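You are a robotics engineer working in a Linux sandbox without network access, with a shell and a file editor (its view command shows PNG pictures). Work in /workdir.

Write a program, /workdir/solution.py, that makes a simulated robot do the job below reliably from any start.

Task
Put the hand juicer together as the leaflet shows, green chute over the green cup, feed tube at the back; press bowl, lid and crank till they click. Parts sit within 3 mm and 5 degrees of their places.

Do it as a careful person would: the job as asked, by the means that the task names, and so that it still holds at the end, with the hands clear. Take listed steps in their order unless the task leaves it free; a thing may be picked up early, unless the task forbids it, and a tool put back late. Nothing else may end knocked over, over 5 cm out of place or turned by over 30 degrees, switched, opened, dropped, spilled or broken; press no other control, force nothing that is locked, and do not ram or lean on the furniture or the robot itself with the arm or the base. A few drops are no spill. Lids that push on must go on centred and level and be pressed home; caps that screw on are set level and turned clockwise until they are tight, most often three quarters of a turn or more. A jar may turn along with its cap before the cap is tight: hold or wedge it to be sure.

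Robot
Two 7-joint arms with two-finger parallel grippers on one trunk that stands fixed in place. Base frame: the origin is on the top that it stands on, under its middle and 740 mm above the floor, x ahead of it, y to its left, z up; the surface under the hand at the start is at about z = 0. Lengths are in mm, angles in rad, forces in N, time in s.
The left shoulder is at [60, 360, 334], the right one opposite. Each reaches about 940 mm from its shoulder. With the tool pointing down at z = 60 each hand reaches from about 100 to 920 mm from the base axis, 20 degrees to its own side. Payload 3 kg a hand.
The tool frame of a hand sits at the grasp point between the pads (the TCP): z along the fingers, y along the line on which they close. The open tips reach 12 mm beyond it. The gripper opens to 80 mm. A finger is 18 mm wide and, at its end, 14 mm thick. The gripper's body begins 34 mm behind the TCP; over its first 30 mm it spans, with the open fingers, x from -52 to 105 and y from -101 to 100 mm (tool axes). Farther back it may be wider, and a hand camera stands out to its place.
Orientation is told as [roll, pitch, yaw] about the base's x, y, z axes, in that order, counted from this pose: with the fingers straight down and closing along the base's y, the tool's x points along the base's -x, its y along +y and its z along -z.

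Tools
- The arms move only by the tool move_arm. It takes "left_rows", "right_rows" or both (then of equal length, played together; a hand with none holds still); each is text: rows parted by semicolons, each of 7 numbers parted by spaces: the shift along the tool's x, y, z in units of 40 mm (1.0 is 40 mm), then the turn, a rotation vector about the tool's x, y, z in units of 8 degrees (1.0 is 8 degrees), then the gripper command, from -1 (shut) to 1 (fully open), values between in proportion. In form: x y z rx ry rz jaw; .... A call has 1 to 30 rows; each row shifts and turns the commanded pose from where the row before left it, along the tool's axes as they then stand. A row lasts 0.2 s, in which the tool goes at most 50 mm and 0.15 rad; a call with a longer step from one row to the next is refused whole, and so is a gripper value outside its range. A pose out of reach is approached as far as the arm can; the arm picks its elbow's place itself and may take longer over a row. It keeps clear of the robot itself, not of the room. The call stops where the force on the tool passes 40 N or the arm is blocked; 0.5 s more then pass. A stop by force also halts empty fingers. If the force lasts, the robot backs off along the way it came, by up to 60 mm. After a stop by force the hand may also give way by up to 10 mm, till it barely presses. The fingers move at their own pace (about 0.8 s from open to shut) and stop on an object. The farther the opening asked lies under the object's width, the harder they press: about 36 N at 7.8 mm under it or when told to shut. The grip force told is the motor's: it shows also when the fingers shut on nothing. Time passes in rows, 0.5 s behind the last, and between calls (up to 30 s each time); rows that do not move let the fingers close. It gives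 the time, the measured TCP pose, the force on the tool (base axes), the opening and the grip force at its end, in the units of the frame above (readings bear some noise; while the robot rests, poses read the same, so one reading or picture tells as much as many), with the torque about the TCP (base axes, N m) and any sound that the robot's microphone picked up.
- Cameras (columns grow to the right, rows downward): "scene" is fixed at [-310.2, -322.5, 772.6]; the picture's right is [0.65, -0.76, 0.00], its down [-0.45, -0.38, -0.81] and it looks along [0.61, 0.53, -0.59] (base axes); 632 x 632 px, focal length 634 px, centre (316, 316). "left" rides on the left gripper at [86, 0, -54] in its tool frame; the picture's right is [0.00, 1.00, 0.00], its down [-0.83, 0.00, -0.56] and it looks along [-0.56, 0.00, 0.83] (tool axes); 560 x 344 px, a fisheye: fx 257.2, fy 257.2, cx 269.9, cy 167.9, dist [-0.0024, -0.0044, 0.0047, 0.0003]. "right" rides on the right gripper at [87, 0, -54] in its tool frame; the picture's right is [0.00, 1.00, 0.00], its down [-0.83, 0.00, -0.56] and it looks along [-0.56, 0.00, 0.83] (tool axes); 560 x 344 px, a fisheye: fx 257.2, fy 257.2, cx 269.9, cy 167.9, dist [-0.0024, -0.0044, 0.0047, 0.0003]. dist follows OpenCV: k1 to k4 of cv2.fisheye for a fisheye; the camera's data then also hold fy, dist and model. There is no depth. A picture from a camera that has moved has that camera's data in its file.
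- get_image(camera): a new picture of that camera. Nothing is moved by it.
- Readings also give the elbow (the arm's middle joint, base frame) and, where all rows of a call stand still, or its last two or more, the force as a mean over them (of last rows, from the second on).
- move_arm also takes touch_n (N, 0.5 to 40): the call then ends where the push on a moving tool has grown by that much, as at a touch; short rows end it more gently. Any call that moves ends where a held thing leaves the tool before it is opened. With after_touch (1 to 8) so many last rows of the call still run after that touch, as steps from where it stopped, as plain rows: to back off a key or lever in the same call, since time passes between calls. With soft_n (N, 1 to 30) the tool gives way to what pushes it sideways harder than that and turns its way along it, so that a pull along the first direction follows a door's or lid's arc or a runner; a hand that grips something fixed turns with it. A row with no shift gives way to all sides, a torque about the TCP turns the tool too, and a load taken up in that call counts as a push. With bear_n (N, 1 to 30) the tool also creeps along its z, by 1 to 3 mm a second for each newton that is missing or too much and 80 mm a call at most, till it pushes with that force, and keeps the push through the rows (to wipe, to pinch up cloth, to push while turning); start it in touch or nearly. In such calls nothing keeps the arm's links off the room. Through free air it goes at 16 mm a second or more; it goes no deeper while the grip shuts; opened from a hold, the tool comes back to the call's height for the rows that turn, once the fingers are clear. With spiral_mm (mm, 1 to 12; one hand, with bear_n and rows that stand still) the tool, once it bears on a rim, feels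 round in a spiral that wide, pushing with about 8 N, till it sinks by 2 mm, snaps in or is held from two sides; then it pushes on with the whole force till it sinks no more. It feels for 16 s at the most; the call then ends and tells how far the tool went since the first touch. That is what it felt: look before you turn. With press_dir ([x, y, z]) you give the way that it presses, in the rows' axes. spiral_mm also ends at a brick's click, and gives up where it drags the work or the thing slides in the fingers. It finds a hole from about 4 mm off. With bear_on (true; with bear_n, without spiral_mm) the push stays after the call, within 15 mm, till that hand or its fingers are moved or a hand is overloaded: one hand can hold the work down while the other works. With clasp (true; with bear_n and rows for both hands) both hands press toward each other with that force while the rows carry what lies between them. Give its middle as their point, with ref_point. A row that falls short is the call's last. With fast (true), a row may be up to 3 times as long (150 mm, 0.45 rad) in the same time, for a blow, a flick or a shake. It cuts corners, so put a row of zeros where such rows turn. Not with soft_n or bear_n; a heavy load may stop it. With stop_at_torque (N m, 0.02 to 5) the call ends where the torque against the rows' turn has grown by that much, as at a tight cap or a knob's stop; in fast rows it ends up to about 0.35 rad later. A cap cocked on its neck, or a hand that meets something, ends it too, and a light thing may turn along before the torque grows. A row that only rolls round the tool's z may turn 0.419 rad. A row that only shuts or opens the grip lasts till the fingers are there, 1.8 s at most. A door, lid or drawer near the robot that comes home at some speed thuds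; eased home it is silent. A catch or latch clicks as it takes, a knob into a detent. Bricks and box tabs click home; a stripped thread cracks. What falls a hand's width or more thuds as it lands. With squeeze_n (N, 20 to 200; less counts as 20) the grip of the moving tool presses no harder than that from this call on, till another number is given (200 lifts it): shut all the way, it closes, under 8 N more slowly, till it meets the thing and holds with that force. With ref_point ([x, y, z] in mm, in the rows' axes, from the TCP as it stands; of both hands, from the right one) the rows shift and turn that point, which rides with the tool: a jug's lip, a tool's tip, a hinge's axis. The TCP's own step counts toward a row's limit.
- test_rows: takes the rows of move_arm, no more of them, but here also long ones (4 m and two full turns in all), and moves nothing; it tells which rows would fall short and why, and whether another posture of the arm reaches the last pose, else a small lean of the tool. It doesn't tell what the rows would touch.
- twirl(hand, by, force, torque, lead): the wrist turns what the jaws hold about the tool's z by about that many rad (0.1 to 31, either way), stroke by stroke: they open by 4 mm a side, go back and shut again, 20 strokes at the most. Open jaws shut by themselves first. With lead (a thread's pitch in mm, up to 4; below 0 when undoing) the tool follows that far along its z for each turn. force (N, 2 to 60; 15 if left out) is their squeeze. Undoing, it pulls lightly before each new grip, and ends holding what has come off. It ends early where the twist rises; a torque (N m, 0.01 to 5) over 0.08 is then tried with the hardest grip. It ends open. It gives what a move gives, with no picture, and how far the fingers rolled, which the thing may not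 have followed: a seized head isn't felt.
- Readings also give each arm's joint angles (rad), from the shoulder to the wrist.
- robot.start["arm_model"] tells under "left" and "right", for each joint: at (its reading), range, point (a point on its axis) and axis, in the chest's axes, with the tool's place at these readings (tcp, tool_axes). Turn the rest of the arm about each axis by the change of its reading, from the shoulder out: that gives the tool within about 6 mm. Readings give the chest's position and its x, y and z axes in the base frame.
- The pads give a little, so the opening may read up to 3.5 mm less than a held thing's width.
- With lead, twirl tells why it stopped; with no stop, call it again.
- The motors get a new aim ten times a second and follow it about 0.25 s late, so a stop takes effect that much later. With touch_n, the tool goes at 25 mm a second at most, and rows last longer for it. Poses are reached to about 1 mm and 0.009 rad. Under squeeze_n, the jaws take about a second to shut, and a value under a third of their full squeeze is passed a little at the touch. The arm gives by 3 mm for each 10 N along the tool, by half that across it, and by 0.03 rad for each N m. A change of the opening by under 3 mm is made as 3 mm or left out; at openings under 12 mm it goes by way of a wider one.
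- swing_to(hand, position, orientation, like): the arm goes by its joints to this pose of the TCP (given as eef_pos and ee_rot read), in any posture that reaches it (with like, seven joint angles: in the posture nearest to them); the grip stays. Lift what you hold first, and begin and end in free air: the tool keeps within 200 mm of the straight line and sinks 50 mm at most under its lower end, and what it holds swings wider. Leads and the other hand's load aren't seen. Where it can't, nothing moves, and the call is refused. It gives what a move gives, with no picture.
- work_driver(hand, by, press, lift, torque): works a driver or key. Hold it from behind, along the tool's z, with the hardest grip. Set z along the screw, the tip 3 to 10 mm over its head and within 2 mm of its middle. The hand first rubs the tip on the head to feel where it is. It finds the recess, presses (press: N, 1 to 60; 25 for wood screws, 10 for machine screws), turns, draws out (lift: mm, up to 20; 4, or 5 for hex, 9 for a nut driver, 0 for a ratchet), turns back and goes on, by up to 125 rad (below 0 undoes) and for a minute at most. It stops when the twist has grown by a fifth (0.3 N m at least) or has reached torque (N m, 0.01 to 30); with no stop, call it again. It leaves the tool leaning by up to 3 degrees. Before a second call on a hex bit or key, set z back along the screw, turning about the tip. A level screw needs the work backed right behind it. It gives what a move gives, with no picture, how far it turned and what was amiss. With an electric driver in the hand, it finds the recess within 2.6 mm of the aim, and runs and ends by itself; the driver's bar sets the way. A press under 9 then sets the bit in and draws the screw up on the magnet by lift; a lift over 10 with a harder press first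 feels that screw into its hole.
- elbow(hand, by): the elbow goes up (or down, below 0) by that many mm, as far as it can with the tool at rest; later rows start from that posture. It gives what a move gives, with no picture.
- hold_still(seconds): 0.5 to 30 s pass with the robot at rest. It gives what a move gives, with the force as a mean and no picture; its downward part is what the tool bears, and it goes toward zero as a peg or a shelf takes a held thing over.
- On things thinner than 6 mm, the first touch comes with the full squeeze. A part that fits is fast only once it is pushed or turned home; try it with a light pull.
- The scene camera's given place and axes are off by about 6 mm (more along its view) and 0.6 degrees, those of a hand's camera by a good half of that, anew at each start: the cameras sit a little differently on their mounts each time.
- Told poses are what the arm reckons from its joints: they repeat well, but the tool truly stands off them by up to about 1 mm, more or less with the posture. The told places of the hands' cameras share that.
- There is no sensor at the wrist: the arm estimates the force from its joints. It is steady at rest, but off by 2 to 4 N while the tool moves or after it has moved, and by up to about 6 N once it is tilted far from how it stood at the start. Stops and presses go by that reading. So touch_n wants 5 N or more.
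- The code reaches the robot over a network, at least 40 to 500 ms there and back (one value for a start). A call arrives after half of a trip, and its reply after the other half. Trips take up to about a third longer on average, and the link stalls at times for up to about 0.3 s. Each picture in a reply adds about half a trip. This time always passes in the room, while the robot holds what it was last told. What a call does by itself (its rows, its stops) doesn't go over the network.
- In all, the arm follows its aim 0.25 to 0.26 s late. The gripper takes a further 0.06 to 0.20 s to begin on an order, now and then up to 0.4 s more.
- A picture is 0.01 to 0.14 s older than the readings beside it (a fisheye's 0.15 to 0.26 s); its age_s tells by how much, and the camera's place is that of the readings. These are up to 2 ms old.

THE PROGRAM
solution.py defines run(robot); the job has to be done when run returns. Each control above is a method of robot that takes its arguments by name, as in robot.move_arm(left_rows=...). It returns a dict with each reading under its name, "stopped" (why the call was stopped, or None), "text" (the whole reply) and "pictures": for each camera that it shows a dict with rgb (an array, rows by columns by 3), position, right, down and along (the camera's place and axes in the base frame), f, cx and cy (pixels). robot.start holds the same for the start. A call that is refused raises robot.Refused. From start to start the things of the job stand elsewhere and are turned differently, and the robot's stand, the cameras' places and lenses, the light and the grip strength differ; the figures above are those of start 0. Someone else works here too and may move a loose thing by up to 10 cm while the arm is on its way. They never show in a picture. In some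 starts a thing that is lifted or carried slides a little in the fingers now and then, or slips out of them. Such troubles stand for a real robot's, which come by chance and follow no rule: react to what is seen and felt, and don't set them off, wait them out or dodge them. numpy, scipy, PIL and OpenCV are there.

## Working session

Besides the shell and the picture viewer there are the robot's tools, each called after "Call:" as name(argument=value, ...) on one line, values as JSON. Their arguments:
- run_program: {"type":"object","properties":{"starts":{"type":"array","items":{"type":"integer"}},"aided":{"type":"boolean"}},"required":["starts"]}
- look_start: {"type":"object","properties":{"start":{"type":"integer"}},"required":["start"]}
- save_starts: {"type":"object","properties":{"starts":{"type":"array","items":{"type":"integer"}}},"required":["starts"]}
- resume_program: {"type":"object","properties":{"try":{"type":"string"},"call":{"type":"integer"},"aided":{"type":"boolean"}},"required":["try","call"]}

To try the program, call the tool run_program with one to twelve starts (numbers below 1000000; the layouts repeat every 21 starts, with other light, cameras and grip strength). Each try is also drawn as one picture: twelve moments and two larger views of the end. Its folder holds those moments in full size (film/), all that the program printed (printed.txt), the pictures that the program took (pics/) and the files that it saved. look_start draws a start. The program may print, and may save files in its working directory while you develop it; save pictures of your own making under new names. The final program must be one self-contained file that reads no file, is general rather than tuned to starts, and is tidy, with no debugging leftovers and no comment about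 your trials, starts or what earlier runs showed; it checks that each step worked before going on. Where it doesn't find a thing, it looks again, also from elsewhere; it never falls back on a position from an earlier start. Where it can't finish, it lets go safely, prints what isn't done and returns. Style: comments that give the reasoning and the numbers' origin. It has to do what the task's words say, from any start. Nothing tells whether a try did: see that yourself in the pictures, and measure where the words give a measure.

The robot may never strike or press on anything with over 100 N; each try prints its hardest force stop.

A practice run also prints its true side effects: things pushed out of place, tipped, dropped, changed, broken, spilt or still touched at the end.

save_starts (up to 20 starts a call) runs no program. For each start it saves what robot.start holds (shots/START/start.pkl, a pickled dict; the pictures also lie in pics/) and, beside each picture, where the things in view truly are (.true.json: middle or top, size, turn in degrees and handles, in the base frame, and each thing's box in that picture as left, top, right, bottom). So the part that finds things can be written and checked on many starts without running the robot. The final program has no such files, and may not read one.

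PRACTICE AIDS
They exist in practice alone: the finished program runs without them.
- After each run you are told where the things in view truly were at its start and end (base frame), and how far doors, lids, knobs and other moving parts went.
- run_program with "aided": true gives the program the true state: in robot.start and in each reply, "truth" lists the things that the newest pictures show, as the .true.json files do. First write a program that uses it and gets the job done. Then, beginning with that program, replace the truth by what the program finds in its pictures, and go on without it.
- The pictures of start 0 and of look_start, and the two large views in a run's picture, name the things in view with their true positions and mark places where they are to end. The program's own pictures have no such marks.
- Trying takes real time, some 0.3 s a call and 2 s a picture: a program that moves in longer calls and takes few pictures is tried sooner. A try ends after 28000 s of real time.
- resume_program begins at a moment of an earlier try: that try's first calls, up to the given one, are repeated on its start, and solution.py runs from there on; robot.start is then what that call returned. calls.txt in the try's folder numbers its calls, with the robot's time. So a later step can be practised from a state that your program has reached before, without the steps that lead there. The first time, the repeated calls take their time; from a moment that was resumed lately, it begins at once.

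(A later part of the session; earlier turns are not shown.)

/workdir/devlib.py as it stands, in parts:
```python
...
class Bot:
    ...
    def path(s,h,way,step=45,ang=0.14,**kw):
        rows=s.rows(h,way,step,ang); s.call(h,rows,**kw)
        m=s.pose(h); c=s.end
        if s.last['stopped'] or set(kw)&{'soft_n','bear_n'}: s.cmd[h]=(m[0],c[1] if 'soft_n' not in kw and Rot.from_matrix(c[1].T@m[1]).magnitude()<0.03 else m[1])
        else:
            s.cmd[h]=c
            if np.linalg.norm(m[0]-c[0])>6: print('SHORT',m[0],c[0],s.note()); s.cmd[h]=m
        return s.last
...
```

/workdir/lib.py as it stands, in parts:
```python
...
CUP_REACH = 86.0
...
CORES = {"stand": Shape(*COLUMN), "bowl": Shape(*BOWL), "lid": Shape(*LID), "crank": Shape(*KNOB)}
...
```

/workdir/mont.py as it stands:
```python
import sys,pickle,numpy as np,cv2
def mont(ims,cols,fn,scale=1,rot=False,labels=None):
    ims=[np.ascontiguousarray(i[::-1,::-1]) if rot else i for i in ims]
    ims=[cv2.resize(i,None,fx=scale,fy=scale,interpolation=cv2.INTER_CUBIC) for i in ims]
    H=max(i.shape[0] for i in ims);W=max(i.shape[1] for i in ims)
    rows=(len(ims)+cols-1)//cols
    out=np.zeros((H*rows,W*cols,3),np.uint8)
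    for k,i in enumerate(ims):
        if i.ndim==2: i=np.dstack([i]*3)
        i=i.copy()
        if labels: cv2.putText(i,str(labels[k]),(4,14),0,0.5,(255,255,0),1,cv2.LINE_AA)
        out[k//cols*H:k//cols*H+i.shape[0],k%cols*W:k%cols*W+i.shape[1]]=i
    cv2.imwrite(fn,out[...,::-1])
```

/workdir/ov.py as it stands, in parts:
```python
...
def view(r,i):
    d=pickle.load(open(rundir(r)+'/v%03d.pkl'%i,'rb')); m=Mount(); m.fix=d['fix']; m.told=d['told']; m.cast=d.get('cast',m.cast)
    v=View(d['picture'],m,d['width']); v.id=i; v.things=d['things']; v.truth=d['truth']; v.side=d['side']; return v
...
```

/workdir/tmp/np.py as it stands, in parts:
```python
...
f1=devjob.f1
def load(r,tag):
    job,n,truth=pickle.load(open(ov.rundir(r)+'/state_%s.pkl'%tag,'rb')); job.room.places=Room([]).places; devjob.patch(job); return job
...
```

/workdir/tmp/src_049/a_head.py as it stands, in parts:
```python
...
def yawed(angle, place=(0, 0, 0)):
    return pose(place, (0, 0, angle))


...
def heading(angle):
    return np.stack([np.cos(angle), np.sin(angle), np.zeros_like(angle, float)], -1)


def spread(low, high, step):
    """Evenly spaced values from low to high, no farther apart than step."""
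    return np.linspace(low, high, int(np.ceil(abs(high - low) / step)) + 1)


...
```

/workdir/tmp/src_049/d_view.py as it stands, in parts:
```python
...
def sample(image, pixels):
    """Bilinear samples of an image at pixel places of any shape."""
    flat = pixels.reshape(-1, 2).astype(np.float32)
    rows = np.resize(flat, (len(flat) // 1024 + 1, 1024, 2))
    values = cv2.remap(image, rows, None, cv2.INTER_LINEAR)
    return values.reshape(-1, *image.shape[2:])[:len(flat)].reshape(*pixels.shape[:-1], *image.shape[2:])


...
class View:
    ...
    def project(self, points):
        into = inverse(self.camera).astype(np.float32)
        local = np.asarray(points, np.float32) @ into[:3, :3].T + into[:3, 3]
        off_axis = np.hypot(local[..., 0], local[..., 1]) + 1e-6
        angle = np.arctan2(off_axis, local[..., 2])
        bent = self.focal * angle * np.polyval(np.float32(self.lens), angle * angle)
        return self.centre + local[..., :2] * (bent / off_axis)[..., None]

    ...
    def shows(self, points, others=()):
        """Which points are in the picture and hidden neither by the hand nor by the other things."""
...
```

```bash
cd /workdir; for s in 240 243 245; do echo == $s; ls runs/049_start$s | tr '\n' ' '; cat runs/049_start$s/printed.txt | tail; tail -20 runs/049_start$s/log.txt | cut -c1-200; tail -3 runs/049_start$s/calls.txt; done; free -m; cat /sys/fs/cgroup/memory.max /sys/fs/cgroup/memory.events /sys/fs/cgroup/memory.peak 2>/dev/null; df -h /workdir | tail -1; dmesg 2>/dev/null | tail -5
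```

```text
== 240
calls.txt film film.png log.txt pics printed.txt solution.py v000.pkl v001.pkl v002.pkl v003.pkl v004.pkl v005.pkl v006.pkl v007.pkl v008.pkl v009.pkl v010.pkl v011.pkl v012.pkl v013.pkl v014.pkl v015.pkl v016.pkl v017.pkl     fit calibrate [''] score 0.93 shown 1.00 step -1.4 -2.8 0.6 / 0.0 -0.0 0.1
    fit calibrate [''] score 0.93 shown 1.00 step 0.5 2.3 6.1 / -0.0 0.0 -0.1
81 101.8 s move_arm
82 102.9 s move_arm
83 103.3 s get_image
== 243
calls.txt film film.png log.txt pics printed.txt solution.py v000.pkl v001.pkl v002.pkl v003.pkl v004.pkl v005.pkl v006.pkl v007.pkl v008.pkl v009.pkl v010.pkl v011.pkl v012.pkl v013.pkl v014.pkl v015.pkl v016.pkl v017.pkl     fit calibrate [''] score 0.91 shown 1.00 step 3.8 0.7 1.2 / -0.1 0.2 0.5
    fit calibrate [''] score 0.92 shown 1.00 step -1.2 0.8 -1.3 / -0.0 0.0 0.1
81 83.4 s move_arm
82 84.2 s move_arm
83 84.3 s get_image
== 245
calls.txt film film.png log.txt pics printed.txt solution.py state_clear83.pkl v000.pkl v001.pkl v002.pkl v003.pkl v004.pkl v005.pkl v006.pkl v007.pkl v008.pkl v009.pkl v010.pkl v011.pkl v012.pkl v013.pkl v014.pkl v015.pkl v016.pkl v017.pkl     fit calibrate [''] score 0.90 shown 1.00 step 0.5 -1.6 -10.6 / -0.0 -0.0 -0.1
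    fit calibrate [''] score 0.92 shown 1.00 step -1.3 -1.5 -3.9 / -0.0 0.0 0.2
  found stand 347 105 1 err -2.4 1.3 0.6 y-0.4
  found clear cup 307 -111 -2 err -0.8 -1.0 -2.1
  found green cup 285 -203 1 err -0.5 -2.4 1.0
  found sieve 149 -67 -1 err -1.3 -1.7 -1.0
  found ring 475 133 13 err -1.1 -0.8 -4.8
  found bowl 467 292 -0 err -1.8 -1.2 -0.3 y2.0
  found cage 356 304 -1 err -0.5 -0.8 -1.4
  found strainer 195 286 1 err -2.1 1.0 0.8
  found auger 166 90 1 err -1.8 0.7 0.4
  found washer 478 57 15 err -0.4 -1.9 -2.8
  found lid 353 415 2 err -1.3 -0.1 1.4 y-0.2
  found pusher 250 73 1 err -0.3 -1.3 1.5
  found crank 474 -244 8 err 0.5 -1.7 1.1
== clear call 83 t94 real 951
81 93.0 s move_arm
82 93.3 s get_image
83 94.3 s move_arm
               total        used        free      shared  buff/cache   available
Mem:            3984         418        2719          13        1096        3566
Swap:              0           0           0
/dev/vda        252G   18G   64G  22% /
```

```bash
cd /workdir && head -40 runs/049_start241/log.txt | cut -c1-200; cat src/e_find.py; cat src/c_models.py
```

```text
    fit calibrate [''] score 0.95 shown 1.00 step 2.8 1.6 12.1 / 0.0 0.0 -0.0
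    fit calibrate [''] score 0.90 shown 1.00 step 3.6 -3.7 -7.2 / -0.0 0.0 -0.0
  found stand 331 315 2 err -0.1 -0.1 2.2 y-179.9
  found clear cup 372 123 0 err 0.3 -0.2 -0.0
  found green cup 355 0 1 err 0.8 0.4 0.4
  found sieve 198 34 -0 err 0.5 0.5 -0.6
  found ring 458 327 22 err -0.2 0.1 3.9
  found bowl 476 515 1 err -0.5 -1.0 1.2 y0.1
  found cage 119 474 -1 err 1.3 -2.4 -0.6
  found strainer 136 207 1 err -1.1 1.4 0.6
  found auger 258 110 1 err -0.3 0.5 -0.1
  found washer 460 253 21 err -1.0 -0.4 3.5
  found lid 345 539 2 err -0.6 -1.1 2.0 y0.4
  found pusher 593 -30 -1 err 1.1 -0.6 -0.0
  found crank 465 181 10 err 1.1 -0.3 2.4
== clear call 83 t76 real 1105
== clear cup call 84 t107 real 1532
  plan clear cup right grip 0 cost 1.0 lean 0.00 0.01 to 316 230 14
    sight confirm clear cup [18] merit 0.45 score 0.68 at 372.2 123.3 0.7 step -0.2 0.4 0.6 err 0.2 0.3 0.6
      #93 t143 r {'touch_n': 6.0} pos 372.6 122.3 86.7 F 0.0 -0.2 1.4 w 70.0   []
    sight confirm clear cup [18, 19] merit 0.46 score 0.66 at 372.1 123.4 1.2 step -0.1 -0.0 0.5 err 0.1 0.4 1.1
      #96 t150 r {'touch_n': 6.0} pos 372.1 123.8 48.1 F -0.4 0.9 2.0 w 70.0   []
      #97 t152 r {'squeeze_n': 20} pos 372.1 123.6 47.7 F -0.1 0.8 2.1 w 52.0   []
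    fit in_hand [20] score 0.58 shown 0.89 step 0.2 0.1 0.0 / -0.1 0.0 -0.0
    fit in_hand [20] score 0.58 shown 0.89 step 0.2 0.1 0.0 / -0.1 0.0 -0.0
    fit in_hand [20] score 0.58 shown 0.89 step 0.2 0.1 -0.0 / -0.0 -14.3 -0.0
    fit in_hand [20] score 0.50 shown 0.91 step -0.8 0.1 -0.5 / 0.0 12.0 0.0
    fit in_hand [20] score 0.34 shown 0.89 step 3.6 -0.2 1.5 / -0.0 -20.8 0.0
    fit in_hand [20] score 0.31 shown 0.92 step -0.1 0.2 -4.7 / 0.0 15.4 0.0
    held err -0.9 0.4 1.9 stand err -0.1 -0.1 2.2 y-179.9
    fit fit_near [20] score 0.71 shown 0.70 step 1.6 0.7 0.3 / -0.1 -0.1 -0.2
    fit in_hand [21] score 0.72 shown 0.89 step -0.1 0.1 0.0 / -0.0 0.1 -0.0
    fit in_hand [21] score 0.72 shown 0.89 step -0.1 0.1 0.0 / -0.0 0.1 -0.0
    held err -0.7 -0.1 0.9 stand err -0.5 1.5 0.3 y179.9
    fit fit_near [21] score 0.63 shown 0.42 step -1.0 -0.0 0.7 / -0.1 -0.2 -0.2
      #106 t172 r {'touch_n': 6.0} pos 316.5 232.7 59.6 F -0.5 0.3 1.6 w 52.0 stopped in row 6 (right hand): TOUCH  []
    fit fit_near [22] score 0.57 shown 0.71 step 0.7 -0.3 1.0 / -0.2 -0.1 0.0
    fit sits [22] score 0.58 shown 1.00 step -0.5 -0.3 0.4 / 0.1 0.1 -0.0
    TRUE miss 171.3 -0.2 0.1  stand err -0.3 1.2 1.0 y179.7
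== green cup call 111 t181 real 1614
# ---------------------------------------------------------------------------------------------
# Finding things

# These look much the same upside down.
TURNABLE = ("clear cup", "green cup", "sieve", "cage", "strainer", "pusher")


def average(views, shape, frames, judge, mind_hand=True):
    """For many poses of a shape: the mean of judge's verdicts over the views that show it, the near
    ones counting most. Where no view shows it well, the mean fades to nothing."""
    middles = apply(frames, [shape.middle])[:, 0]
    totals, weights = np.zeros(len(frames)), np.full(len(frames), 0.15)
    for view in views:
        eye = view.camera[:3, 3]
        nearness = np.minimum(400 / length(middles - eye), 1) ** 3
        shown = np.flatnonzero((nearness > 0.25) & view.frames(view.project(middles), 10))
        if mind_hand:
            shown = shown[~view.behind_hand(middles[shown], 2)]
        for batch in np.array_split(shown, len(shown) // 2000 + 1):
            if len(batch):
                turns, places = np.float32(frames[batch, :3, :3]), np.float32(frames[batch, None, :3, 3])
                eyes = np.float32((eye - places) @ turns)[:, 0]
                totals[batch] += nearness[batch] * judge(view, shape, turns.transpose(0, 2, 1), places, eyes)
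        weights[shown] += nearness[shown]
    return totals / weights


def by_colour(view, shape, turns, places, eyes):
    """The share of the shape's near side that has its colour in the picture."""
    points, normals = np.float32(shape.skin[shape.swatches]), np.float32(shape.normals[shape.swatches])
    middle, width = np.float32([TONES[colour] for colour in shape.colours[shape.swatches]]).transpose(1, 0, 2)
    tones = sample(view.tones, view.project(points @ turns + places)) - view.mount.cast
    facing = np.maximum(unit(eyes) @ normals.T, 0) + 0.01
    return (facing * np.exp(-0.25 * length((tones - middle) / width) ** 2)).sum(1) / facing.sum(1)


def by_edges(view, shape, turns, places, eyes):
    """How well the picture's edges run along the shape's outline."""
    points, tangents, weights = shape.sketch(eyes)
    points = points @ turns + places
    pixels = view.project(points)
    x, y = np.moveaxis(view.project(points + tangents @ turns) - pixels, 2, 0)
    grain = sample(view.grain, pixels)
    along = (grain[..., 0] * (x * x - y * y) + grain[..., 1] * 2 * x * y) / (x * x + y * y + 1e-6)
    return (weights * along).sum(1) / weights.sum(1)


def likeness(views, shape, frames):
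    return average(views, shape, frames, by_edges) * average(views, shape, frames, by_colour)


def distinct(places, scores, count, apart):
    """The indices of the best places among many, such that they lie well apart."""
    order, chosen = np.argsort(-scores), []
    while len(order) and len(chosen) < count:
        chosen.append(order[0])
        order = order[length(places[order] - places[order[0]]) > apart]
    return chosen


def settled(shape, frame):
    """The nearby pose in which a thing lies on a level top, and on the table if it is close to that. None
    if there is no such pose."""
    if (floor := shape.floor_near(-frame[2, :3], 0.25)) is None:
        return None
    frame = about(apply(frame, shape.middle), [np.cross(UP, frame[:3, :3] @ floor)])[0] @ frame
    lowest = apply(frame, shape.points)[:, 2].min()
    return shifted(frame, -lowest * UP * (lowest < 6))


def flipped(shape, frame):
    return frame @ about(shape.middle, [(np.pi, 0, 0)])[0]


@cache
def rests(name, tumbled):
    """The ways in which a thing may rest with its core's middle over the origin, but for turns about
    the core's axis."""
    shape, core = SHAPES[name], CORES.get(name, SHAPES[name])
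    # Each is a tilt and that middle's height. The ring and the washer lie on pads of the draining board,
    # and the crank may stand on its peg there, or lean on the board, or lie with its knob on it.
    stances = [(0, core.middle[2]), *{"ring": [(0, 20)], "washer": [(0, 20)],
                                      "crank": [(0, 32), (0, 58), (np.pi / 2, 23)]}.get(name, ())]
    for normal in shape.floors[0] if tumbled and name not in ("ring", "washer") else ():
        floor = shape.floor_near(normal, 0.5)
        tilt, height = np.arccos(-floor[2]), (shape.points @ floor).max() - core.middle @ floor
        is_new = all(abs(tilt - other) > 0.25 or abs(height - level) > 6 for other, level in stances)
        if floor @ normal > 0.999 and is_new:
            stances.append((tilt, height))
    return np.array([yawed(yaw, height * UP) @ pose(turn=(tilt, 0, 0)) @ pose(-core.middle) for tilt, height in stances
                     for yaw in (spread(0, 2 * np.pi, 0.53)[1:] if np.sin(tilt) > 0.1 else [0])])


def restings(name, place):
    """Poses in which a thing may be put down at a place."""
    shape = SHAPES[name]
    # The crank lies on either side, or stands on its hub and the end of its arm.
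    turns = [(np.pi / 2, 0, 0), (-np.pi / 2, 0, 0), (0, 0.3, 0)] if name == "crank" else [(0, 0, 0)]
    frames = [settled(shape, pose(turn=turn)) for turn in turns]
    return [yawed(yaw, place) @ shifted(frame, -apply(frame, shape.middle) * (1, 1, 0))
            for frame in frames for yaw in (spread(0, 2 * np.pi, np.pi / 4)[1:] if name in CORES else [0])]


def refined(views, name, frames, may_lean):
    """The likeliest pose of a thing near any of the given ones, by random steps from the best so far."""
    shape, core = SHAPES[name], CORES.get(name, SHAPES[name])
    doubts = [2, 2, 3, 0.12, 0.12, 0.12] if may_lean else [1.5, 1.5, 0, 0, 0, 0.08]
    random = np.random.default_rng(0)
    for scale in (1, 1, 0.6, 0.3, 0):
        sunk = apply(frames, shape.points[::8])[..., 2].min(1) < -6
        frames = frames[np.argsort(sunk - likeness(views, shape, frames))[:40]]
        steps, starts = random.normal(size=(600, 6)) * doubts * scale, random.choice(frames, 600)
        middles = apply(starts, [core.middle])[:, 0]
        frames = np.vstack([frames, poses(middles + steps[:, :3], steps[:, 3:]) @ shifted(starts, -middles)])
    return frames[0]


def candidates(views, name, places, tumbled=False, weigh=lambda points: 1, count=6):
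    """The likeliest poses of a thing that rests at one of the places. weigh tells how likely these are."""
    shape, core, ways = SHAPES[name], CORES.get(name, SHAPES[name]), rests(name, tumbled)
    frames, scores = np.tile(np.eye(4), (len(places), 1, 1)), np.zeros(len(places))
    for way in ways:
        # The colour is cheap to judge, so it thins out the places first.
        tried = shifted(np.tile(way, (len(places), 1, 1)), places)
        colours = average(views, core, tried, by_colour) * weigh(places)
        some = np.argsort(-colours)[:min((colours > 0.2).sum(), 100000 // len(ways))]
        news = colours[some] * average(views, core, tried[some], by_edges)
        better = some[news > scores[some]]
        frames[better], scores[some] = tried[better], np.maximum(news, scores[some])
    chosen = distinct(places, scores, min(count, np.count_nonzero(scores)), 15)
    if core is shape and not tumbled:
        return list(frames[chosen])
    spins = about(core.middle, spread(0, 2 * np.pi, 0.07 if name in CORES else 7)[1:, None] * UP)
    ways = (ways[:, None] @ spins).reshape(-1, 4, 4)
    return [refined(views, name, shifted(ways, places[index]), may_lean)
            for index in chosen for may_lean in {False, tumbled}]


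def showing(views, shape, frame, count):
    """The nearest views among those that show a thing."""
    middle = apply(frame, [shape.middle])
    views = [view for view in views if view.shows(middle)[0]]
    return sorted(views, key=lambda view: length(view.camera[:3, 3] - middle[0]))[:count]


def sighting(views, name, frame, doubt=2.0, others=(), tumbled=False, alone=False):
    """A resting thing fitted near a pose (doubt: how near, in mm), with merit telling how surely it is that.
    With alone, there is nothing about for it to lean on."""
    shape = SHAPES[name]

    def fit_near(frame, tilt):
        # A round thing's turn about its own axis can't be told.
        turn = 0.05 if name in CORES or abs(frame[2, 2]) < 0.99 else 1e-4
        rise = 0.7 if tilt < 0.01 and apply(frame, shape.points)[:, 2].min() < 6 else 2.5
        axes = pose(apply(frame, shape.middle))
        return Fit(views, shape, frame, [doubt, doubt, rise, tilt, tilt, turn], axes, others)

    def best_near(frame):
        fit = free = fit_near(frame, 0.06 if tumbled else 0.004)
        # A picture from above hardly shows a slope, so the thing is taken to lie flat if that suits nearly as
        # well. A false slope can gain 0.1, by hiding a steel face that mirrors the wood.
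        allowance = 0.15 if alone else 0.05
        for rest in (settled(shape, near) for near in (frame, free.frame) if tumbled):
            if rest is not None and (flat := fit_near(rest, 0.004)).score > fit.score - allowance * (fit is free):
                fit = flat
        return fit

    fit = best_near(frame)
    if tumbled and name in TURNABLE and (other := best_near(flipped(shape, fit.frame))).score > fit.score + 0.02:
        fit = other
    # A few edges of a thing that is mostly hidden fit almost anywhere.
    colour = average(views, shape, fit.frame[None], by_colour, mind_hand=False)[0]
    fit.merit = fit.score * min(fit.shown / 0.7, 1) * colour
    return fit


# ---------------------------------------------------------------------------------------------
# The juicer

# All sizes are measured on the parts. Each frame lies at the middle of the part's foot, and on the
# finished juicer all are turned like the stand's: x toward PULP, y toward the back.
CUP_REACH = 86.0
TUBE_OFFSET = 27.3
KNOB_REACH = 76.5


def cup(colour):
    return Shape(Tube(colour, 24.2, 0, 51.8, bore=24.0, top_radius=27.1), Tube(colour, 24.4, 0, 3))


COLUMN = [Tube("cream", 40.2, 12, 79.7, top_radius=36.1), Tube("cream", 36.1, 79.7, 82, top_radius=34.7),
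          Tube("steel", 11, 82, 96.2), Tube("steel", 11, 96.2, 98, top_radius=9.5),
          Tube("steel", 5, 98, 114.7), Tube("steel", 5, 114.7, 116, top_radius=3.5)]
PLATE = [Box("cream", (-97.7, 97.7), (-52, 52), (0, 12)), Box("cream", (-125, 125), (-24.7, 24.7), (0, 12)),
         *[Tube("cream", 27.3, 0, 12, frame=pose((x, y, 0))) for x in (-97.7, 97.7) for y in (-24.7, 24.7)],
         Tube("green", 31, 12, 12.5, bore=25.5, frame=pose((CUP_REACH, 0, 0))),
         Tube("steel", 31, 12, 12.5, bore=25.5, frame=pose((-CUP_REACH, 0, 0)))]
BOWL = [Tube("clear", 42, 0, 46.3, bore=39), Tube("clear", 40, 0, 3.7, bore=11.6)]
OUTLETS = [Box("green", (41.8, 73.9), (-13, 13), (1.5, 5.2)), Box("green", (41.8, 73.9), (10.2, 13), (1.5, 16.1)),
           Box("green", (41.8, 73.9), (-13, -10.2), (1.5, 16.1)),
           Tube("steel", 5.3, 42, 69.8, frame=pose((0, 0, 7.5), (0, -np.pi / 2, 0)))]
LID = [Tube("cream", 45.7, 0, 31.9, bore=42.5), Tube("cream", 43, 28, 31.9, bore=6.3)]
KNOB = [Tube("black", radius, foot, top, top_radius=top_radius, frame=pose((KNOB_REACH, 0, 0)))
        for radius, foot, top, top_radius in ((7.8, 29.2, 43, 11), (11, 43, 55.2, 11), (11, 55.2, 63, 7))]

SHAPES = {
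    "stand": Shape(*PLATE, *COLUMN),
    "clear cup": cup("clear"),
    "green cup": cup("green"),
    "sieve": Shape(Tube("chrome", 28.5, 10.2, 17.7, bore=19.7), Tube("chrome", 21, 0, 10.2, bore=19.7),
                   Tube("chrome", 20, 0, 4)),
    "ring": Shape(Tube("orange", 23.8, 0, 3.8, bore=11.6)),
    "bowl": Shape(*BOWL, *OUTLETS),
    # The cage's six thin bars are left out, so that its turn needn't be known.
    "cage": Shape(Tube("green", 37.8, 0, 7.1, bore=34.1), Tube("green", 37.8, 40.7, 52, bore=34.1)),
    "strainer": Shape(Tube("black", 29, 51.8, 61.2, bore=25.5), Tube("mesh", 25.4, 3, 51.8, top_radius=27.5),
                      Tube("black", 25.4, 0, 3, bore=11)),
    "auger": Shape(Tube("brown", 19.3, 0, 48.7, top_radius=19.5), Tube("steel", 6, 48.7, 74.3),
                   Tube("steel", 4, 74.3, 94.5)),
    "washer": Shape(Tube("white", 13.7, 0, 4.3, bore=6.8)),
    "lid": Shape(*LID, Tube("cream", 18.5, 31.9, 51.4, bore=15.4, frame=pose((0, TUBE_OFFSET, 0)))),
    "pusher": Shape(Tube("green", 18.3, 18, 30), Tube("green", 18.3, 30, 32.1, top_radius=16.5),
                    Tube("green", 14.4, 1.4, 18)),
    "crank": Shape(Tube("steel", 7.3, 0, 30.9), Box("steel", (0, 83.5), (-6, 6), (24, 29.2)), *KNOB),
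}
# The things that aren't round, each with a round piece by which it is first spotted.
CORES = {"stand": Shape(*COLUMN), "bowl": Shape(*BOWL), "lid": Shape(*LID), "crank": Shape(*KNOB)}

# Middle and spread of each colour, as logarithms of brightness, red / green and blue / green, in a
# light in which the table's wood has the first one.
WOOD = np.array([5.0, 0.12, -0.27])
TONES = {
    "black": ((3.8, 0.1, -0.17), (0.8, 0.2, 0.3)), "brown": ((4.0, 0.34, -0.43), (0.7, 0.18, 0.3)),
    "clear": ((4.95, 0.02, -0.16), (0.4, 0.1, 0.13)), "cream": ((5.25, 0.04, -0.12), (0.35, 0.1, 0.14)),
    "green": ((4.3, -0.38, -0.7), (0.9, 0.27, 0.36)), "orange": ((4.75, 0.57, -0.84), (0.55, 0.24, 0.34)),
    "steel": ((4.9, 0.05, -0.12), (0.8, 0.15, 0.2)), "mesh": ((3.6, 0.14, -0.22), (1.3, 0.18, 0.25)),
    "white": ((5.3, -0.03, -0.02), (0.35, 0.1, 0.12)), "chrome": ((5.0, 0.0, -0.04), (0.8, 0.08, 0.12)),
    "blue": ((5.0, -0.3, 0.08), (0.6, 0.1, 0.12)),
}

# Where the parts' feet end up in the stand's frame, in the leaflet's order.
SEATS = {
    "clear cup": (-CUP_REACH, 0, 12), "green cup": (CUP_REACH, 0, 12), "sieve": (-CUP_REACH, 0, 54),
    "ring": (0, 0, 82), "bowl": (0, 0, 86), "cage": (0, 0, 90), "strainer": (0, 0, 90), "auger": (0, 0, 98),
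    "washer": (0, 0, 148), "lid": (0, 0, 126), "pusher": (0, TUBE_OFFSET, 160), "crank": (0, 0, 174),
}
# Till they are pressed, these rest so much higher.
PROUD = {"bowl": 1.3, "lid": 2.2, "crank": 1.7}
# These have no guide that centres them.
UNGUIDED = ("clear cup", "green cup", "sieve")
```

```bash
cd /workdir && cat ov.py; cat tmp/np.py; cat src/d_view.py
```

```text
"""ov.py run ids [names] : overlay of the things as known at the NEXT view"""
import sys,pickle,glob,os
sys.path.insert(0,'/workdir')
from lib import *
from mont import mont
def rundir(r): return glob.glob('/workdir/runs/%03d_start%s'%(int(str(r).split(':')[0]),(str(r)+':*').split(':')[1]))[0]
def view(r,i):
    d=pickle.load(open(rundir(r)+'/v%03d.pkl'%i,'rb')); m=Mount(); m.fix=d['fix']; m.told=d['told']; m.cast=d.get('cast',m.cast)
    v=View(d['picture'],m,d['width']); v.id=i; v.things=d['things']; v.truth=d['truth']; v.side=d['side']; return v
def draw(v,items,k=1.5,every=3):
    im=cv2.resize(v.rgb,None,fx=k,fy=k,interpolation=cv2.INTER_CUBIC)
    for s,f in items:
        for q in Trace(v,s,f,1,[o for o in items if o[1] is not f]).pixels[::every]: cv2.circle(im,tuple(((q+0.5)*k).astype(int)),0,(255,0,0))
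    return im
if __name__=='__main__':
    r=sys.argv[1]; ids=list(map(int,sys.argv[2].split(','))); k=float(sys.argv[3]) if len(sys.argv)>3 else 1.2; ims=[]
    for i in ids:
        v=view(r,i); th=view(r,i+1).things if os.path.exists(rundir(r)+'/v%03d.pkl'%(i+1)) else v.things
        ims.append(draw(v,[(SHAPES[n],f) for n,f in th.items()],k))
    mont(ims,2 if k>1 else 3,'/workdir/tmp/o.png',1,labels=list(map(str,ids)))
import sys,pickle
sys.path.insert(0,'/workdir')
import devjob
from lib import *
import lib; lib.sighting=devjob._sight; Fit.__init__=devjob._Fit
import ov
f1=devjob.f1
def load(r,tag):
    job,n,truth=pickle.load(open(ov.rundir(r)+'/state_%s.pkl'%tag,'rb')); job.room.places=Room([]).places; devjob.patch(job); return job
def hmap(job,name=None,fn='/workdir/tmp/o.png'):
    h=job.room.heights(name); im=cv2.applyColorMap(np.uint8(np.clip(h,0,255)),cv2.COLORMAP_TURBO); im[h==0]=0
    im=im[::-1,::-1].copy()
    for n,f in job.things.items():
        i,j=job.room.cells(f[:3,3]); cv2.putText(im,n[:4],(int(819-j),int(519-i)),0,0.35,(255,255,255))
    cv2.imwrite(fn,cv2.resize(im[30:430],None,fx=2,fy=2,interpolation=cv2.INTER_NEAREST))
if __name__=='__main__':
    job=load(sys.argv[1],sys.argv[2]); name=sys.argv[3]
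    a,b=job.spot(name,job.things[name]),job.seat_spot(name)
    for s in (a,b):
        for (arm,g),c in s.costs.items(): print(arm.side,f1(c.min(1),1))
    print([ (arm.side,[f1(s[:3,3],0) for s in arm.snags]) for arm in job.arms])
    hmap(job)
# ---------------------------------------------------------------------------------------------
# The hand

def finger_boxes(width):
    """Both fingers at an opening, in the tool's frame: pad and tip, slanted shank, and root."""
    spans = [((0, 14), (-6, 12)), ((6, 21), (-20, -6)), ((4, 26), (-36, -20))]
    return [Box("hand", (-9, 9), sorted(side * (width / 2 + np.array(ys))), zs)
            for side in (-1, 1) for ys, zs in spans]


# The corners of a black pad as its hand's camera sees them, counted from the pad's face.
PAD_CORNERS = [(-7.7, 0.3, -6.5), (-7.7, 7.75, -6.5), (9.9, 8.9, -5.8), (9.9, 8.85, 8.0), (9.9, 1.3, 8.0)]
# The gripper's body, which widens away from the fingers, the box on its back and the camera on its stalk.
BODY_BOXES = [Box("hand", (-20, 20), (-101, 101), (-55, -34)), Box("hand", (-31, 31), (-104, 104), (-105, -55)),
              Box("hand", (-54, -20), (-18, 18), (-88, -48)), Box("hand", (72, 106), (-14, 14), (-78, -42)),
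              Box("hand", (25, 80), (-6, 6), (-90, -62))]
# The hand's camera, the line along which it looks, and one 11 degrees above that, well clear of the fingers.
CAMERA, AXIS, GAZE = np.array([86, 0, -54]), unit(np.array([-0.56, 0, 0.83])), unit(np.array([-0.39, 0, 0.92]))


# ---------------------------------------------------------------------------------------------
# Pictures

# Brightness and two colour differences: clear plastic differs from the wood mostly in colour.
OPPONENT = np.array([[1 / 3, 1 / 3, 1 / 3], [0.7, -0.7, 0], [0.45, 0.45, -0.9]], np.float32)
# Beyond this many px from the middle the fisheye's picture fades to black.
LENS_RADIUS = 268
# The slope (share of the brightness per px) at which an edge counts half; the grain gives a third of it.
HALF_EDGE = 0.02


def sample(image, pixels):
    """Bilinear samples of an image at pixel places of any shape."""
    flat = pixels.reshape(-1, 2).astype(np.float32)
    rows = np.resize(flat, (len(flat) // 1024 + 1, 1024, 2))
    values = cv2.remap(image, rows, None, cv2.INTER_LINEAR)
    return values.reshape(-1, *image.shape[2:])[:len(flat)].reshape(*pixels.shape[:-1], *image.shape[2:])


def disc(radius):
    return cv2.getStructuringElement(cv2.MORPH_ELLIPSE, (2 * radius + 1, 2 * radius + 1))


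class Mount:
    """Where a hand's camera sits: as told, and the correction that its own pictures call for."""

    def __init__(self):
        self.readings = []
        self.told, self.fix = np.eye(4), np.eye(4)
        # By how much the light and the camera shift all TONES.
        self.cast = np.zeros(3, np.float32)

    def learn(self, tool, camera):
        """Averages the camera's told pose on the tool, since each reading of the tool bears some noise."""
        self.readings.append(inverse(tool) @ camera)
        mean = np.mean(self.readings, 0)
        self.told = pose(mean[:3, 3], rotvec(mean))

    def calibrate(self, views):
        """Moves the camera till the finger pads lie where they show, in views with one opening.
        Returns whether the pads were found."""
        # The brightest of all pictures wipes out the room and leaves the black pads.
        merged = View({**views[0].picture, "rgb": np.max([view.rgb for view in views], 0)}, self, 0)
        merged.hand = []
        half = np.mean([view.width for view in views]) / 2
        pads = Wire(*[[(x, side * (half + y), z) for x, y, z in PAD_CORNERS] for side in (-1, 1)])
        fit = Fit([merged], pads, np.eye(4), [3, 3, 4, 0.004, 0.004, 0.005], self.told @ self.fix, carried=True)
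        if fit.score > 0.55:
            self.fix = inverse(self.told) @ inverse(fit.frame) @ self.told @ self.fix
        return fit.score > 0.55


class View:
    """One picture of a hand's camera, with the geometry to look things up in it."""

    def __init__(self, picture, mount, width):
        self.picture, self.rgb = picture, picture["rgb"]
        self.mount, self.width = mount, width
        axes = np.array([picture["right"], picture["down"], picture["along"]]).T
        self.told = pose(picture["position"], Rotation.from_matrix(axes).as_rotvec())
        self.focal, self.centre = float(picture["f"]), np.array([picture["cx"], picture["cy"]], np.float32)
        self.lens = [*map(float, picture["dist"][::-1]), 1.0]
        self.hand = finger_boxes(width) + BODY_BOXES[:2]
        # The shape and pose of what the hand holds, once they are known.
        self.load = []
        # 0 along the edges that are known to belong to other things than the one that is looked for.
        self.unclaimed = np.ones(self.rgb.shape[:2], np.float32)
        self.smooth = cv2.GaussianBlur(self.rgb.astype(np.float32), (0, 0), 0.7)

    @cached_property
    def slopes(self):
        """Slopes count relative to the brightness round about, so that edges in shadow count as much."""
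        level = cv2.GaussianBlur(self.smooth.mean(2), (0, 0), 5)[..., None] + 40
        return [np.gradient(self.smooth @ OPPONENT.T, axis=axis) / level for axis in (1, 0)]

    @cached_property
    def grain(self):
        """The edges' directions as doubled angles, so that those of a texture cancel out. They are
        blurred over about 2 mm on the table, half the step of a search."""
        by_x, by_y = self.slopes
        doubled = np.dstack([(by_y ** 2 - by_x ** 2).sum(2), -2 * (by_x * by_y).sum(2)])
        doubled /= (by_x ** 2 + by_y ** 2).sum(2, keepdims=True) + HALF_EDGE ** 2
        blur = 1.6 * self.focal / max(self.told[2, 3], 200)
        return cv2.GaussianBlur(doubled * self.unclaimed[..., None], (0, 0), blur)

    @cached_property
    def tones(self):
        # 8 is added since the grain would rule the colour of what is nearly black.
        red, green, blue = np.moveaxis(self.smooth + 8, 2, 0)
        return np.log(np.dstack([(red + green + blue) / 3, red / green, blue / green]))

    def share_of(self, colour):
        """The share of the picture that has one of the TONES."""
        middle, width = TONES[colour]
        return (length((self.tones - self.mount.cast - middle) / width) < 2).mean()

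    def without(self, things):
        """The same view, but that nothing will be matched to the edges of some things."""
        rest, claimed = copy.copy(self), np.zeros_like(self.unclaimed)
        for shape, frame in things:
            columns, rows = np.rint(Trace(self, shape, frame, 1).pixels).astype(int).T
            claimed[rows, columns] = 1
        rest.unclaimed = 1 - cv2.dilate(claimed, disc(2))
        vars(rest).pop("grain", None)
        return rest

    @property
    def camera(self):
        return self.told @ self.mount.fix

    @property
    def tool(self):
        """The tool's pose. The camera's told pose is free of the noise that the tool's reading bears."""
        return self.told @ inverse(self.mount.told)

    def project(self, points):
        into = inverse(self.camera).astype(np.float32)
        local = np.asarray(points, np.float32) @ into[:3, :3].T + into[:3, 3]
        off_axis = np.hypot(local[..., 0], local[..., 1]) + 1e-6
        angle = np.arctan2(off_axis, local[..., 2])
        bent = self.focal * angle * np.polyval(np.float32(self.lens), angle * angle)
        return self.centre + local[..., :2] * (bent / off_axis)[..., None]

    def frames(self, pixels, border=3):
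        """Which pixel places lie in the lit part of the picture."""
        size = np.array(self.rgb.shape[1::-1])
        inside = ((pixels > border) & (pixels < size - 1 - border)).all(-1)
        return inside & (length(pixels - size / 2) < LENS_RADIUS)

    def behind_hand(self, points, margin):
        into = inverse(self.tool)
        points, eye = apply(into, points), apply(into, self.camera[:3, 3])
        return sum((box.blocks(points, eye, -margin) for box in self.hand), np.zeros(len(points))) > 0

    def shows(self, points, others=()):
        """Which points are in the picture and hidden neither by the hand nor by the other things."""
        shown = self.frames(self.project(points)) & ~self.behind_hand(points, 1.5)
        eye = self.camera[:3, 3]
        for shape, frame in [*others, *self.load]:
            if shown.any():
                into = inverse(frame)
                local, local_eye = apply(into, points[shown]), apply(into, eye)
                if length(np.cross(unit(local - local_eye), shape.middle - local_eye)).min() < shape.reach:
                    shown[shown] = ~shape.hides(local, local_eye)
        return shown


# ---------------------------------------------------------------------------------------------
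# Fitting shapes to pictures

# A shape's edges err together (light, rounded corners), so this many samples count as one measurement.
SAMPLES_PER_MEASURE = 6


class Trace:
    """A shape's visible edges in one view, and how edge-like the picture is along each one's normal."""

    def __init__(self, view, shape, frame, reach, others=()):
        eye = view.camera[:3, 3]
        points, tangents, against = shape.outline(apply(inverse(frame), eye))
        points, tangents = apply(frame, points), tangents @ frame[:3, :3].T
        self.whole = len(points)
        shown = view.shows(points, others)
        self.points, tangents, against = points[shown], tangents[shown], against[shown]
        self.pixels = view.project(self.points)
        along = view.project(self.points + tangents) - self.pixels
        # Samples that crowd within 3 px count as one, and an edge between two faces shows less than an outline.
        self.weights = np.minimum(length(along) * EDGE_STEP / 3, 1) * np.where(against, 1, 0.6)
        along = unit(along)
        self.normals = along[:, ::-1] * (1, -1)
        # px along the normal for each mm that a point moves in space
        across = unit(np.cross(self.points - eye, tangents))
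        self.levers = across * ((view.project(self.points + across) - self.pixels) * self.normals).sum(1)[:, None]
        self.offsets = spread(-reach, reach, 0.5)
        places = self.pixels[:, None] + self.offsets[:, None] * self.normals[:, None]
        by_x, by_y = (sample(slope, places) for slope in view.slopes)
        self.slope, running = (length(by_x * way[:, None, :1] + by_y * way[:, None, 1:])
                               for way in (self.normals, along))
        # An edge that runs another way than the shape's doesn't count.
        self.strength = self.slope ** 2 / (self.slope ** 2 + 4 * running ** 2 + HALF_EDGE ** 2)
        self.strength *= sample(view.unclaimed, places)

    def peaks(self):
        """Where along the normals the edges lie (px, between samples), and how strong they are."""
        before, here, after = self.slope[:, :-2], self.slope[:, 1:-1], self.slope[:, 2:]
        is_peak = (here > before) & (here >= after)
        between = 0.25 * (after - before) / np.where(is_peak, 2 * here - before - after, 1)
        return self.offsets[1:-1] + between * is_peak, self.strength[:, 1:-1] * is_peak

    def ridges(self, blur):
        """The peaks as a profile again, each spread over about blur px."""
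        places, strengths = self.peaks()
        best = np.zeros_like(self.slope)
        span = int(4 * blur) + 1
        padded_places, padded = (np.pad(a, ((0, 0), (span + 1, span + 1))) for a in (places, strengths))
        for start in range(2 * span + 1):
            window = slice(start, start + best.shape[1])
            bell = np.exp(-0.5 * ((padded_places[:, window] - self.offsets) / blur) ** 2)
            best = np.maximum(best, padded[:, window] * bell)
        return best

    def pull(self, moved, blur):
        """For edges moved by so many px: where the picture wants them, and how firmly (0 to 1)."""
        places, strengths = self.peaks()
        votes = strengths * np.exp(-0.5 * ((places - moved[:, None]) / blur) ** 2)
        total = votes.sum(1) + 1e-9
        return (votes * places).sum(1) / total, total / (total + 0.25)

    def by_motion(self, frame):
        """px for each mm and rad that the thing moves along and about the axes of frame."""
        arms = np.cross(self.points - frame[:3, 3], self.levers)
        return np.hstack([self.levers @ frame[:3, :3], arms @ frame[:3, :3]])

    def support(self):
        return (self.weights * self.ridges(0.9)[:, len(self.offsets) // 2]).sum()


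def settle(traces, jacobians, errors, sigmas, blurs):
    """The step of the unknowns that brings the traced edges, each good to 0.5 px, onto the pictures' edges.
    errors tells how far the unknowns already are from what is expected of them."""
    step = np.zeros(len(sigmas))
    for blur in blurs:
        normal, right = np.diag(sigmas ** -2.0), -errors / sigmas ** 2
        for trace, jacobian in zip(traces, jacobians):
            wanted, firmness = trace.pull(jacobian @ step, blur)
            weighted = jacobian.T * (trace.weights * firmness / (SAMPLES_PER_MEASURE * 0.5 ** 2))
            normal += weighted @ jacobian
            right += weighted @ wanted
        step = np.linalg.solve(normal, right)
    return step


def moved_by(frame, axes, step):
    """frame after a step (shift and turn) along and about the given axes."""
    return axes @ pose(step[:3], step[3:]) @ inverse(axes) @ frame


class Fit:
    """The pose of a shape that suits some views best, near an expected pose.

    sigmas are the doubts about that pose along and about the given axes (by default its own).
    With carried, the poses are in the tool's frame. score is the share of the visible edges that the
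    pictures bear out, last_score the same for the last picture alone, and shown the share of the edges
    that the best view has sight of."""

    def __init__(self, views, shape, frame, sigmas, axes=None, others=(), carried=False):
        sigmas = np.array(sigmas, float)
        axes = frame if axes is None else axes
        bases = [view.tool if carried else np.eye(4) for view in views]

        def trace_all(step, reach):
            placed = moved_by(frame, axes, step)
            pivot = shifted(axes, axes[:3, :3] @ step[:3])
            traces = [Trace(view, shape, base @ placed, reach, others) for view, base in zip(views, bases)]
            return traces, [trace.by_motion(base @ pivot) for trace, base in zip(traces, bases)]

        step = self.search(trace_all, sigmas)
        for blurs in ((1.5, 1.2, 1.0, 1.0), (1.0, 0.8, 0.7, 0.7)):
            step = step + settle(*trace_all(step, 4), step, sigmas, blurs)
        traces = trace_all(step, 3)[0]
        self.frame = moved_by(frame, axes, step)
        self.shown = max(len(trace.points) / max(trace.whole, 1) for trace in traces)
        supports, weights = np.transpose([(trace.support(), trace.weights.sum()) for trace in traces])
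        self.score, self.last_score = supports.sum() / max(weights.sum(), 20), supports[-1] / max(weights[-1], 20)

    @staticmethod
    def search(trace_all, sigmas):
        """The best of many random steps, drawn ever closer round the best ones so far. Plain descent
        would catch on the wrong edge of a thin wall."""
        traces, jacobians = trace_all(np.zeros(6), 1)
        jacobian = np.vstack(jacobians)
        if not len(jacobian):
            return np.zeros(6)
        reach = np.clip(np.ceil(2.5 * np.percentile(length(jacobian * sigmas), 80)), 4, 40)
        traces = trace_all(np.zeros(6), reach)[0]
        weights = np.concatenate([trace.weights for trace in traces])
        some = slice(None, None, len(weights) // 400 + 1)
        ridges = np.vstack([trace.ridges(1.1) for trace in traces])[some] * weights[some, None]
        ridges[:, [0, -1]] = 0
        random = np.random.default_rng(0)
        best = np.zeros((1, 6))
        for scale in (1.3, 0.5, 0.25, 0.12, 0.06):
            steps = np.vstack([best, random.choice(best, 1200) + random.normal(size=(1200, 6)) * sigmas * scale])
            columns = np.clip(np.rint(2 * (steps @ jacobian[some].T + reach)), 0, ridges.shape[1] - 1).astype(int)
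            scores = ridges[np.arange(len(ridges)), columns].sum(1) / weights[some].sum()
            best = steps[np.argsort(0.002 * ((steps / sigmas) ** 2).sum(1) - scores)[:12]]
        return best[0]
```

```bash
cd /workdir && cat > tmp/flip.py <<'EOF'
from np import *
import glob,os,resource
def greenness(views, frame):
    """How green the mark at a stand's pulp end shows."""
    bands = frame[:3,3]+ (np.array([CUP_REACH, 0, 12.5]) + spread(22, 34, 1)[:, None, None] * heading(spread(0, 2*np.pi, 0.2)))@frame[:3,:3].T
    greens = [-sample(view.tones, view.project(bands[:, view.shows(bands[6], [(CORES['stand'], frame)])]))[..., 1].min(0) for view in views]
    g=np.concatenate(greens)
    return np.median(g), g.mean(), len(g)
out=[]
for d in sorted(glob.glob('/workdir/runs/04[2-9]_start*')+glob.glob('/workdir/runs/03[3-9]_start*'),reverse=True):
    r='%d:%s'%(int(d[14:17]),d[23:])
    if not os.path.exists(d+'/v017.pkl') or not os.path.exists(d+'/state_clear_cup.pkl'): continue
    try: job=load(r,sorted(os.path.basename(f)[6:-4] for f in glob.glob(d+'/state_clear[0-9]*.pkl'))[0])
    except Exception as e: continue
    views=[ov.view(r,i) for i in range(18)]
    for v in views: v.mount=[a for a in job.arms if a.side==v.side][0].mount
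    f=job.things['stand']
    a,b=greenness(views,f),greenness(views,f@yawed(np.pi))
    print(r,f1(a,2),'|',f1(b,2),flush=True)
EOF
cd tmp && python3 flip.py 2>&1 | awk '{print}' | column -c 200 | head -80
```

```text
bash: column: command not found
```

```bash
cd /workdir && python3 ov.py 49:241 4,6,12,14 1.1
```

```text
(no output)
```

View /workdir/tmp/o.png

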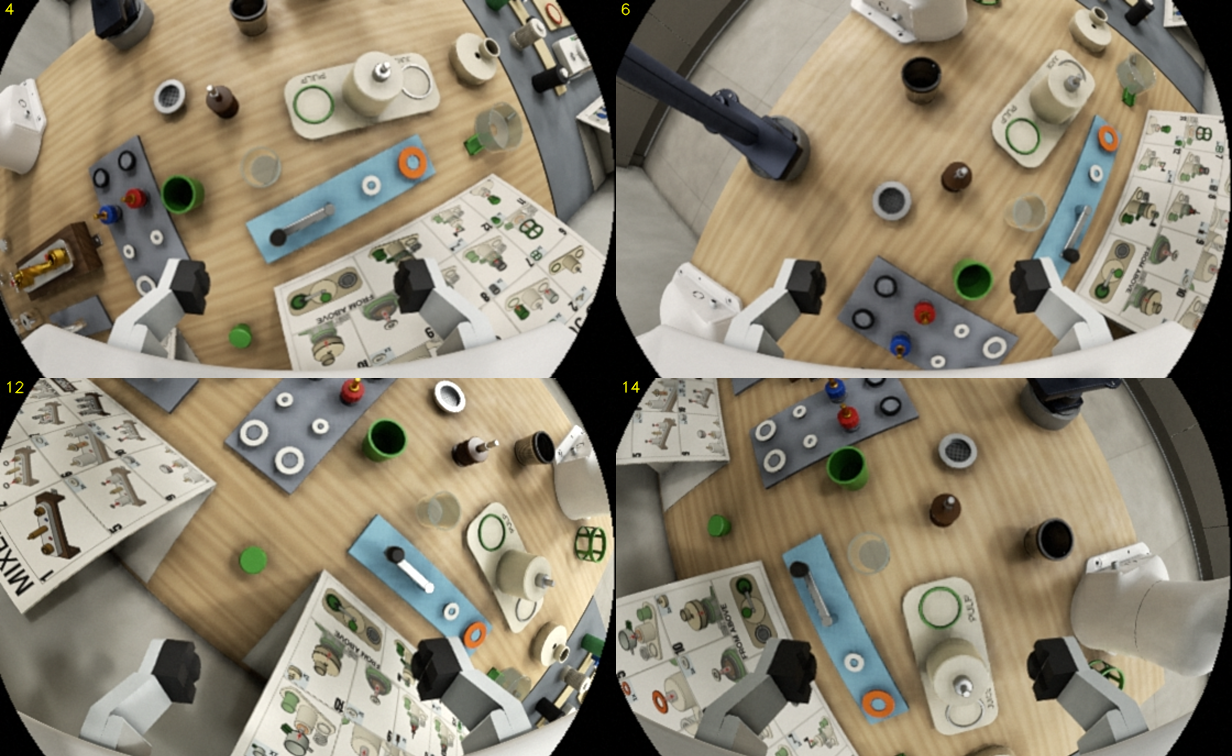

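```bash
cd /workdir/tmp && timeout 560 python3 flip.py > flip.txt 2>&1; wc -l flip.txt; awk '{print $2-$6, $0}' flip.txt | sort -n | (head -8; echo ...; tail -3)
```

```text
52 flip.txt
-0.19 49:241 -0.02 -0.03 343.00 | 0.17 0.17 523.00
0.15 34:126 0.15 0.20 501.00 | 0.00 -0.00 383.00
0.15 35:159 0.10 0.11 474.00 | -0.05 -0.05 409.00
0.17 36:175 0.15 0.15 437.00 | -0.02 -0.02 438.00
0.17 43:222 0.12 0.12 450.00 | -0.05 -0.05 411.00
0.17 44:220 0.15 0.14 482.00 | -0.02 -0.02 343.00
0.17 47:229 0.14 0.13 493.00 | -0.03 -0.03 373.00
0.18 34:132 0.12 0.10 473.00 | -0.06 -0.07 296.00
...
```

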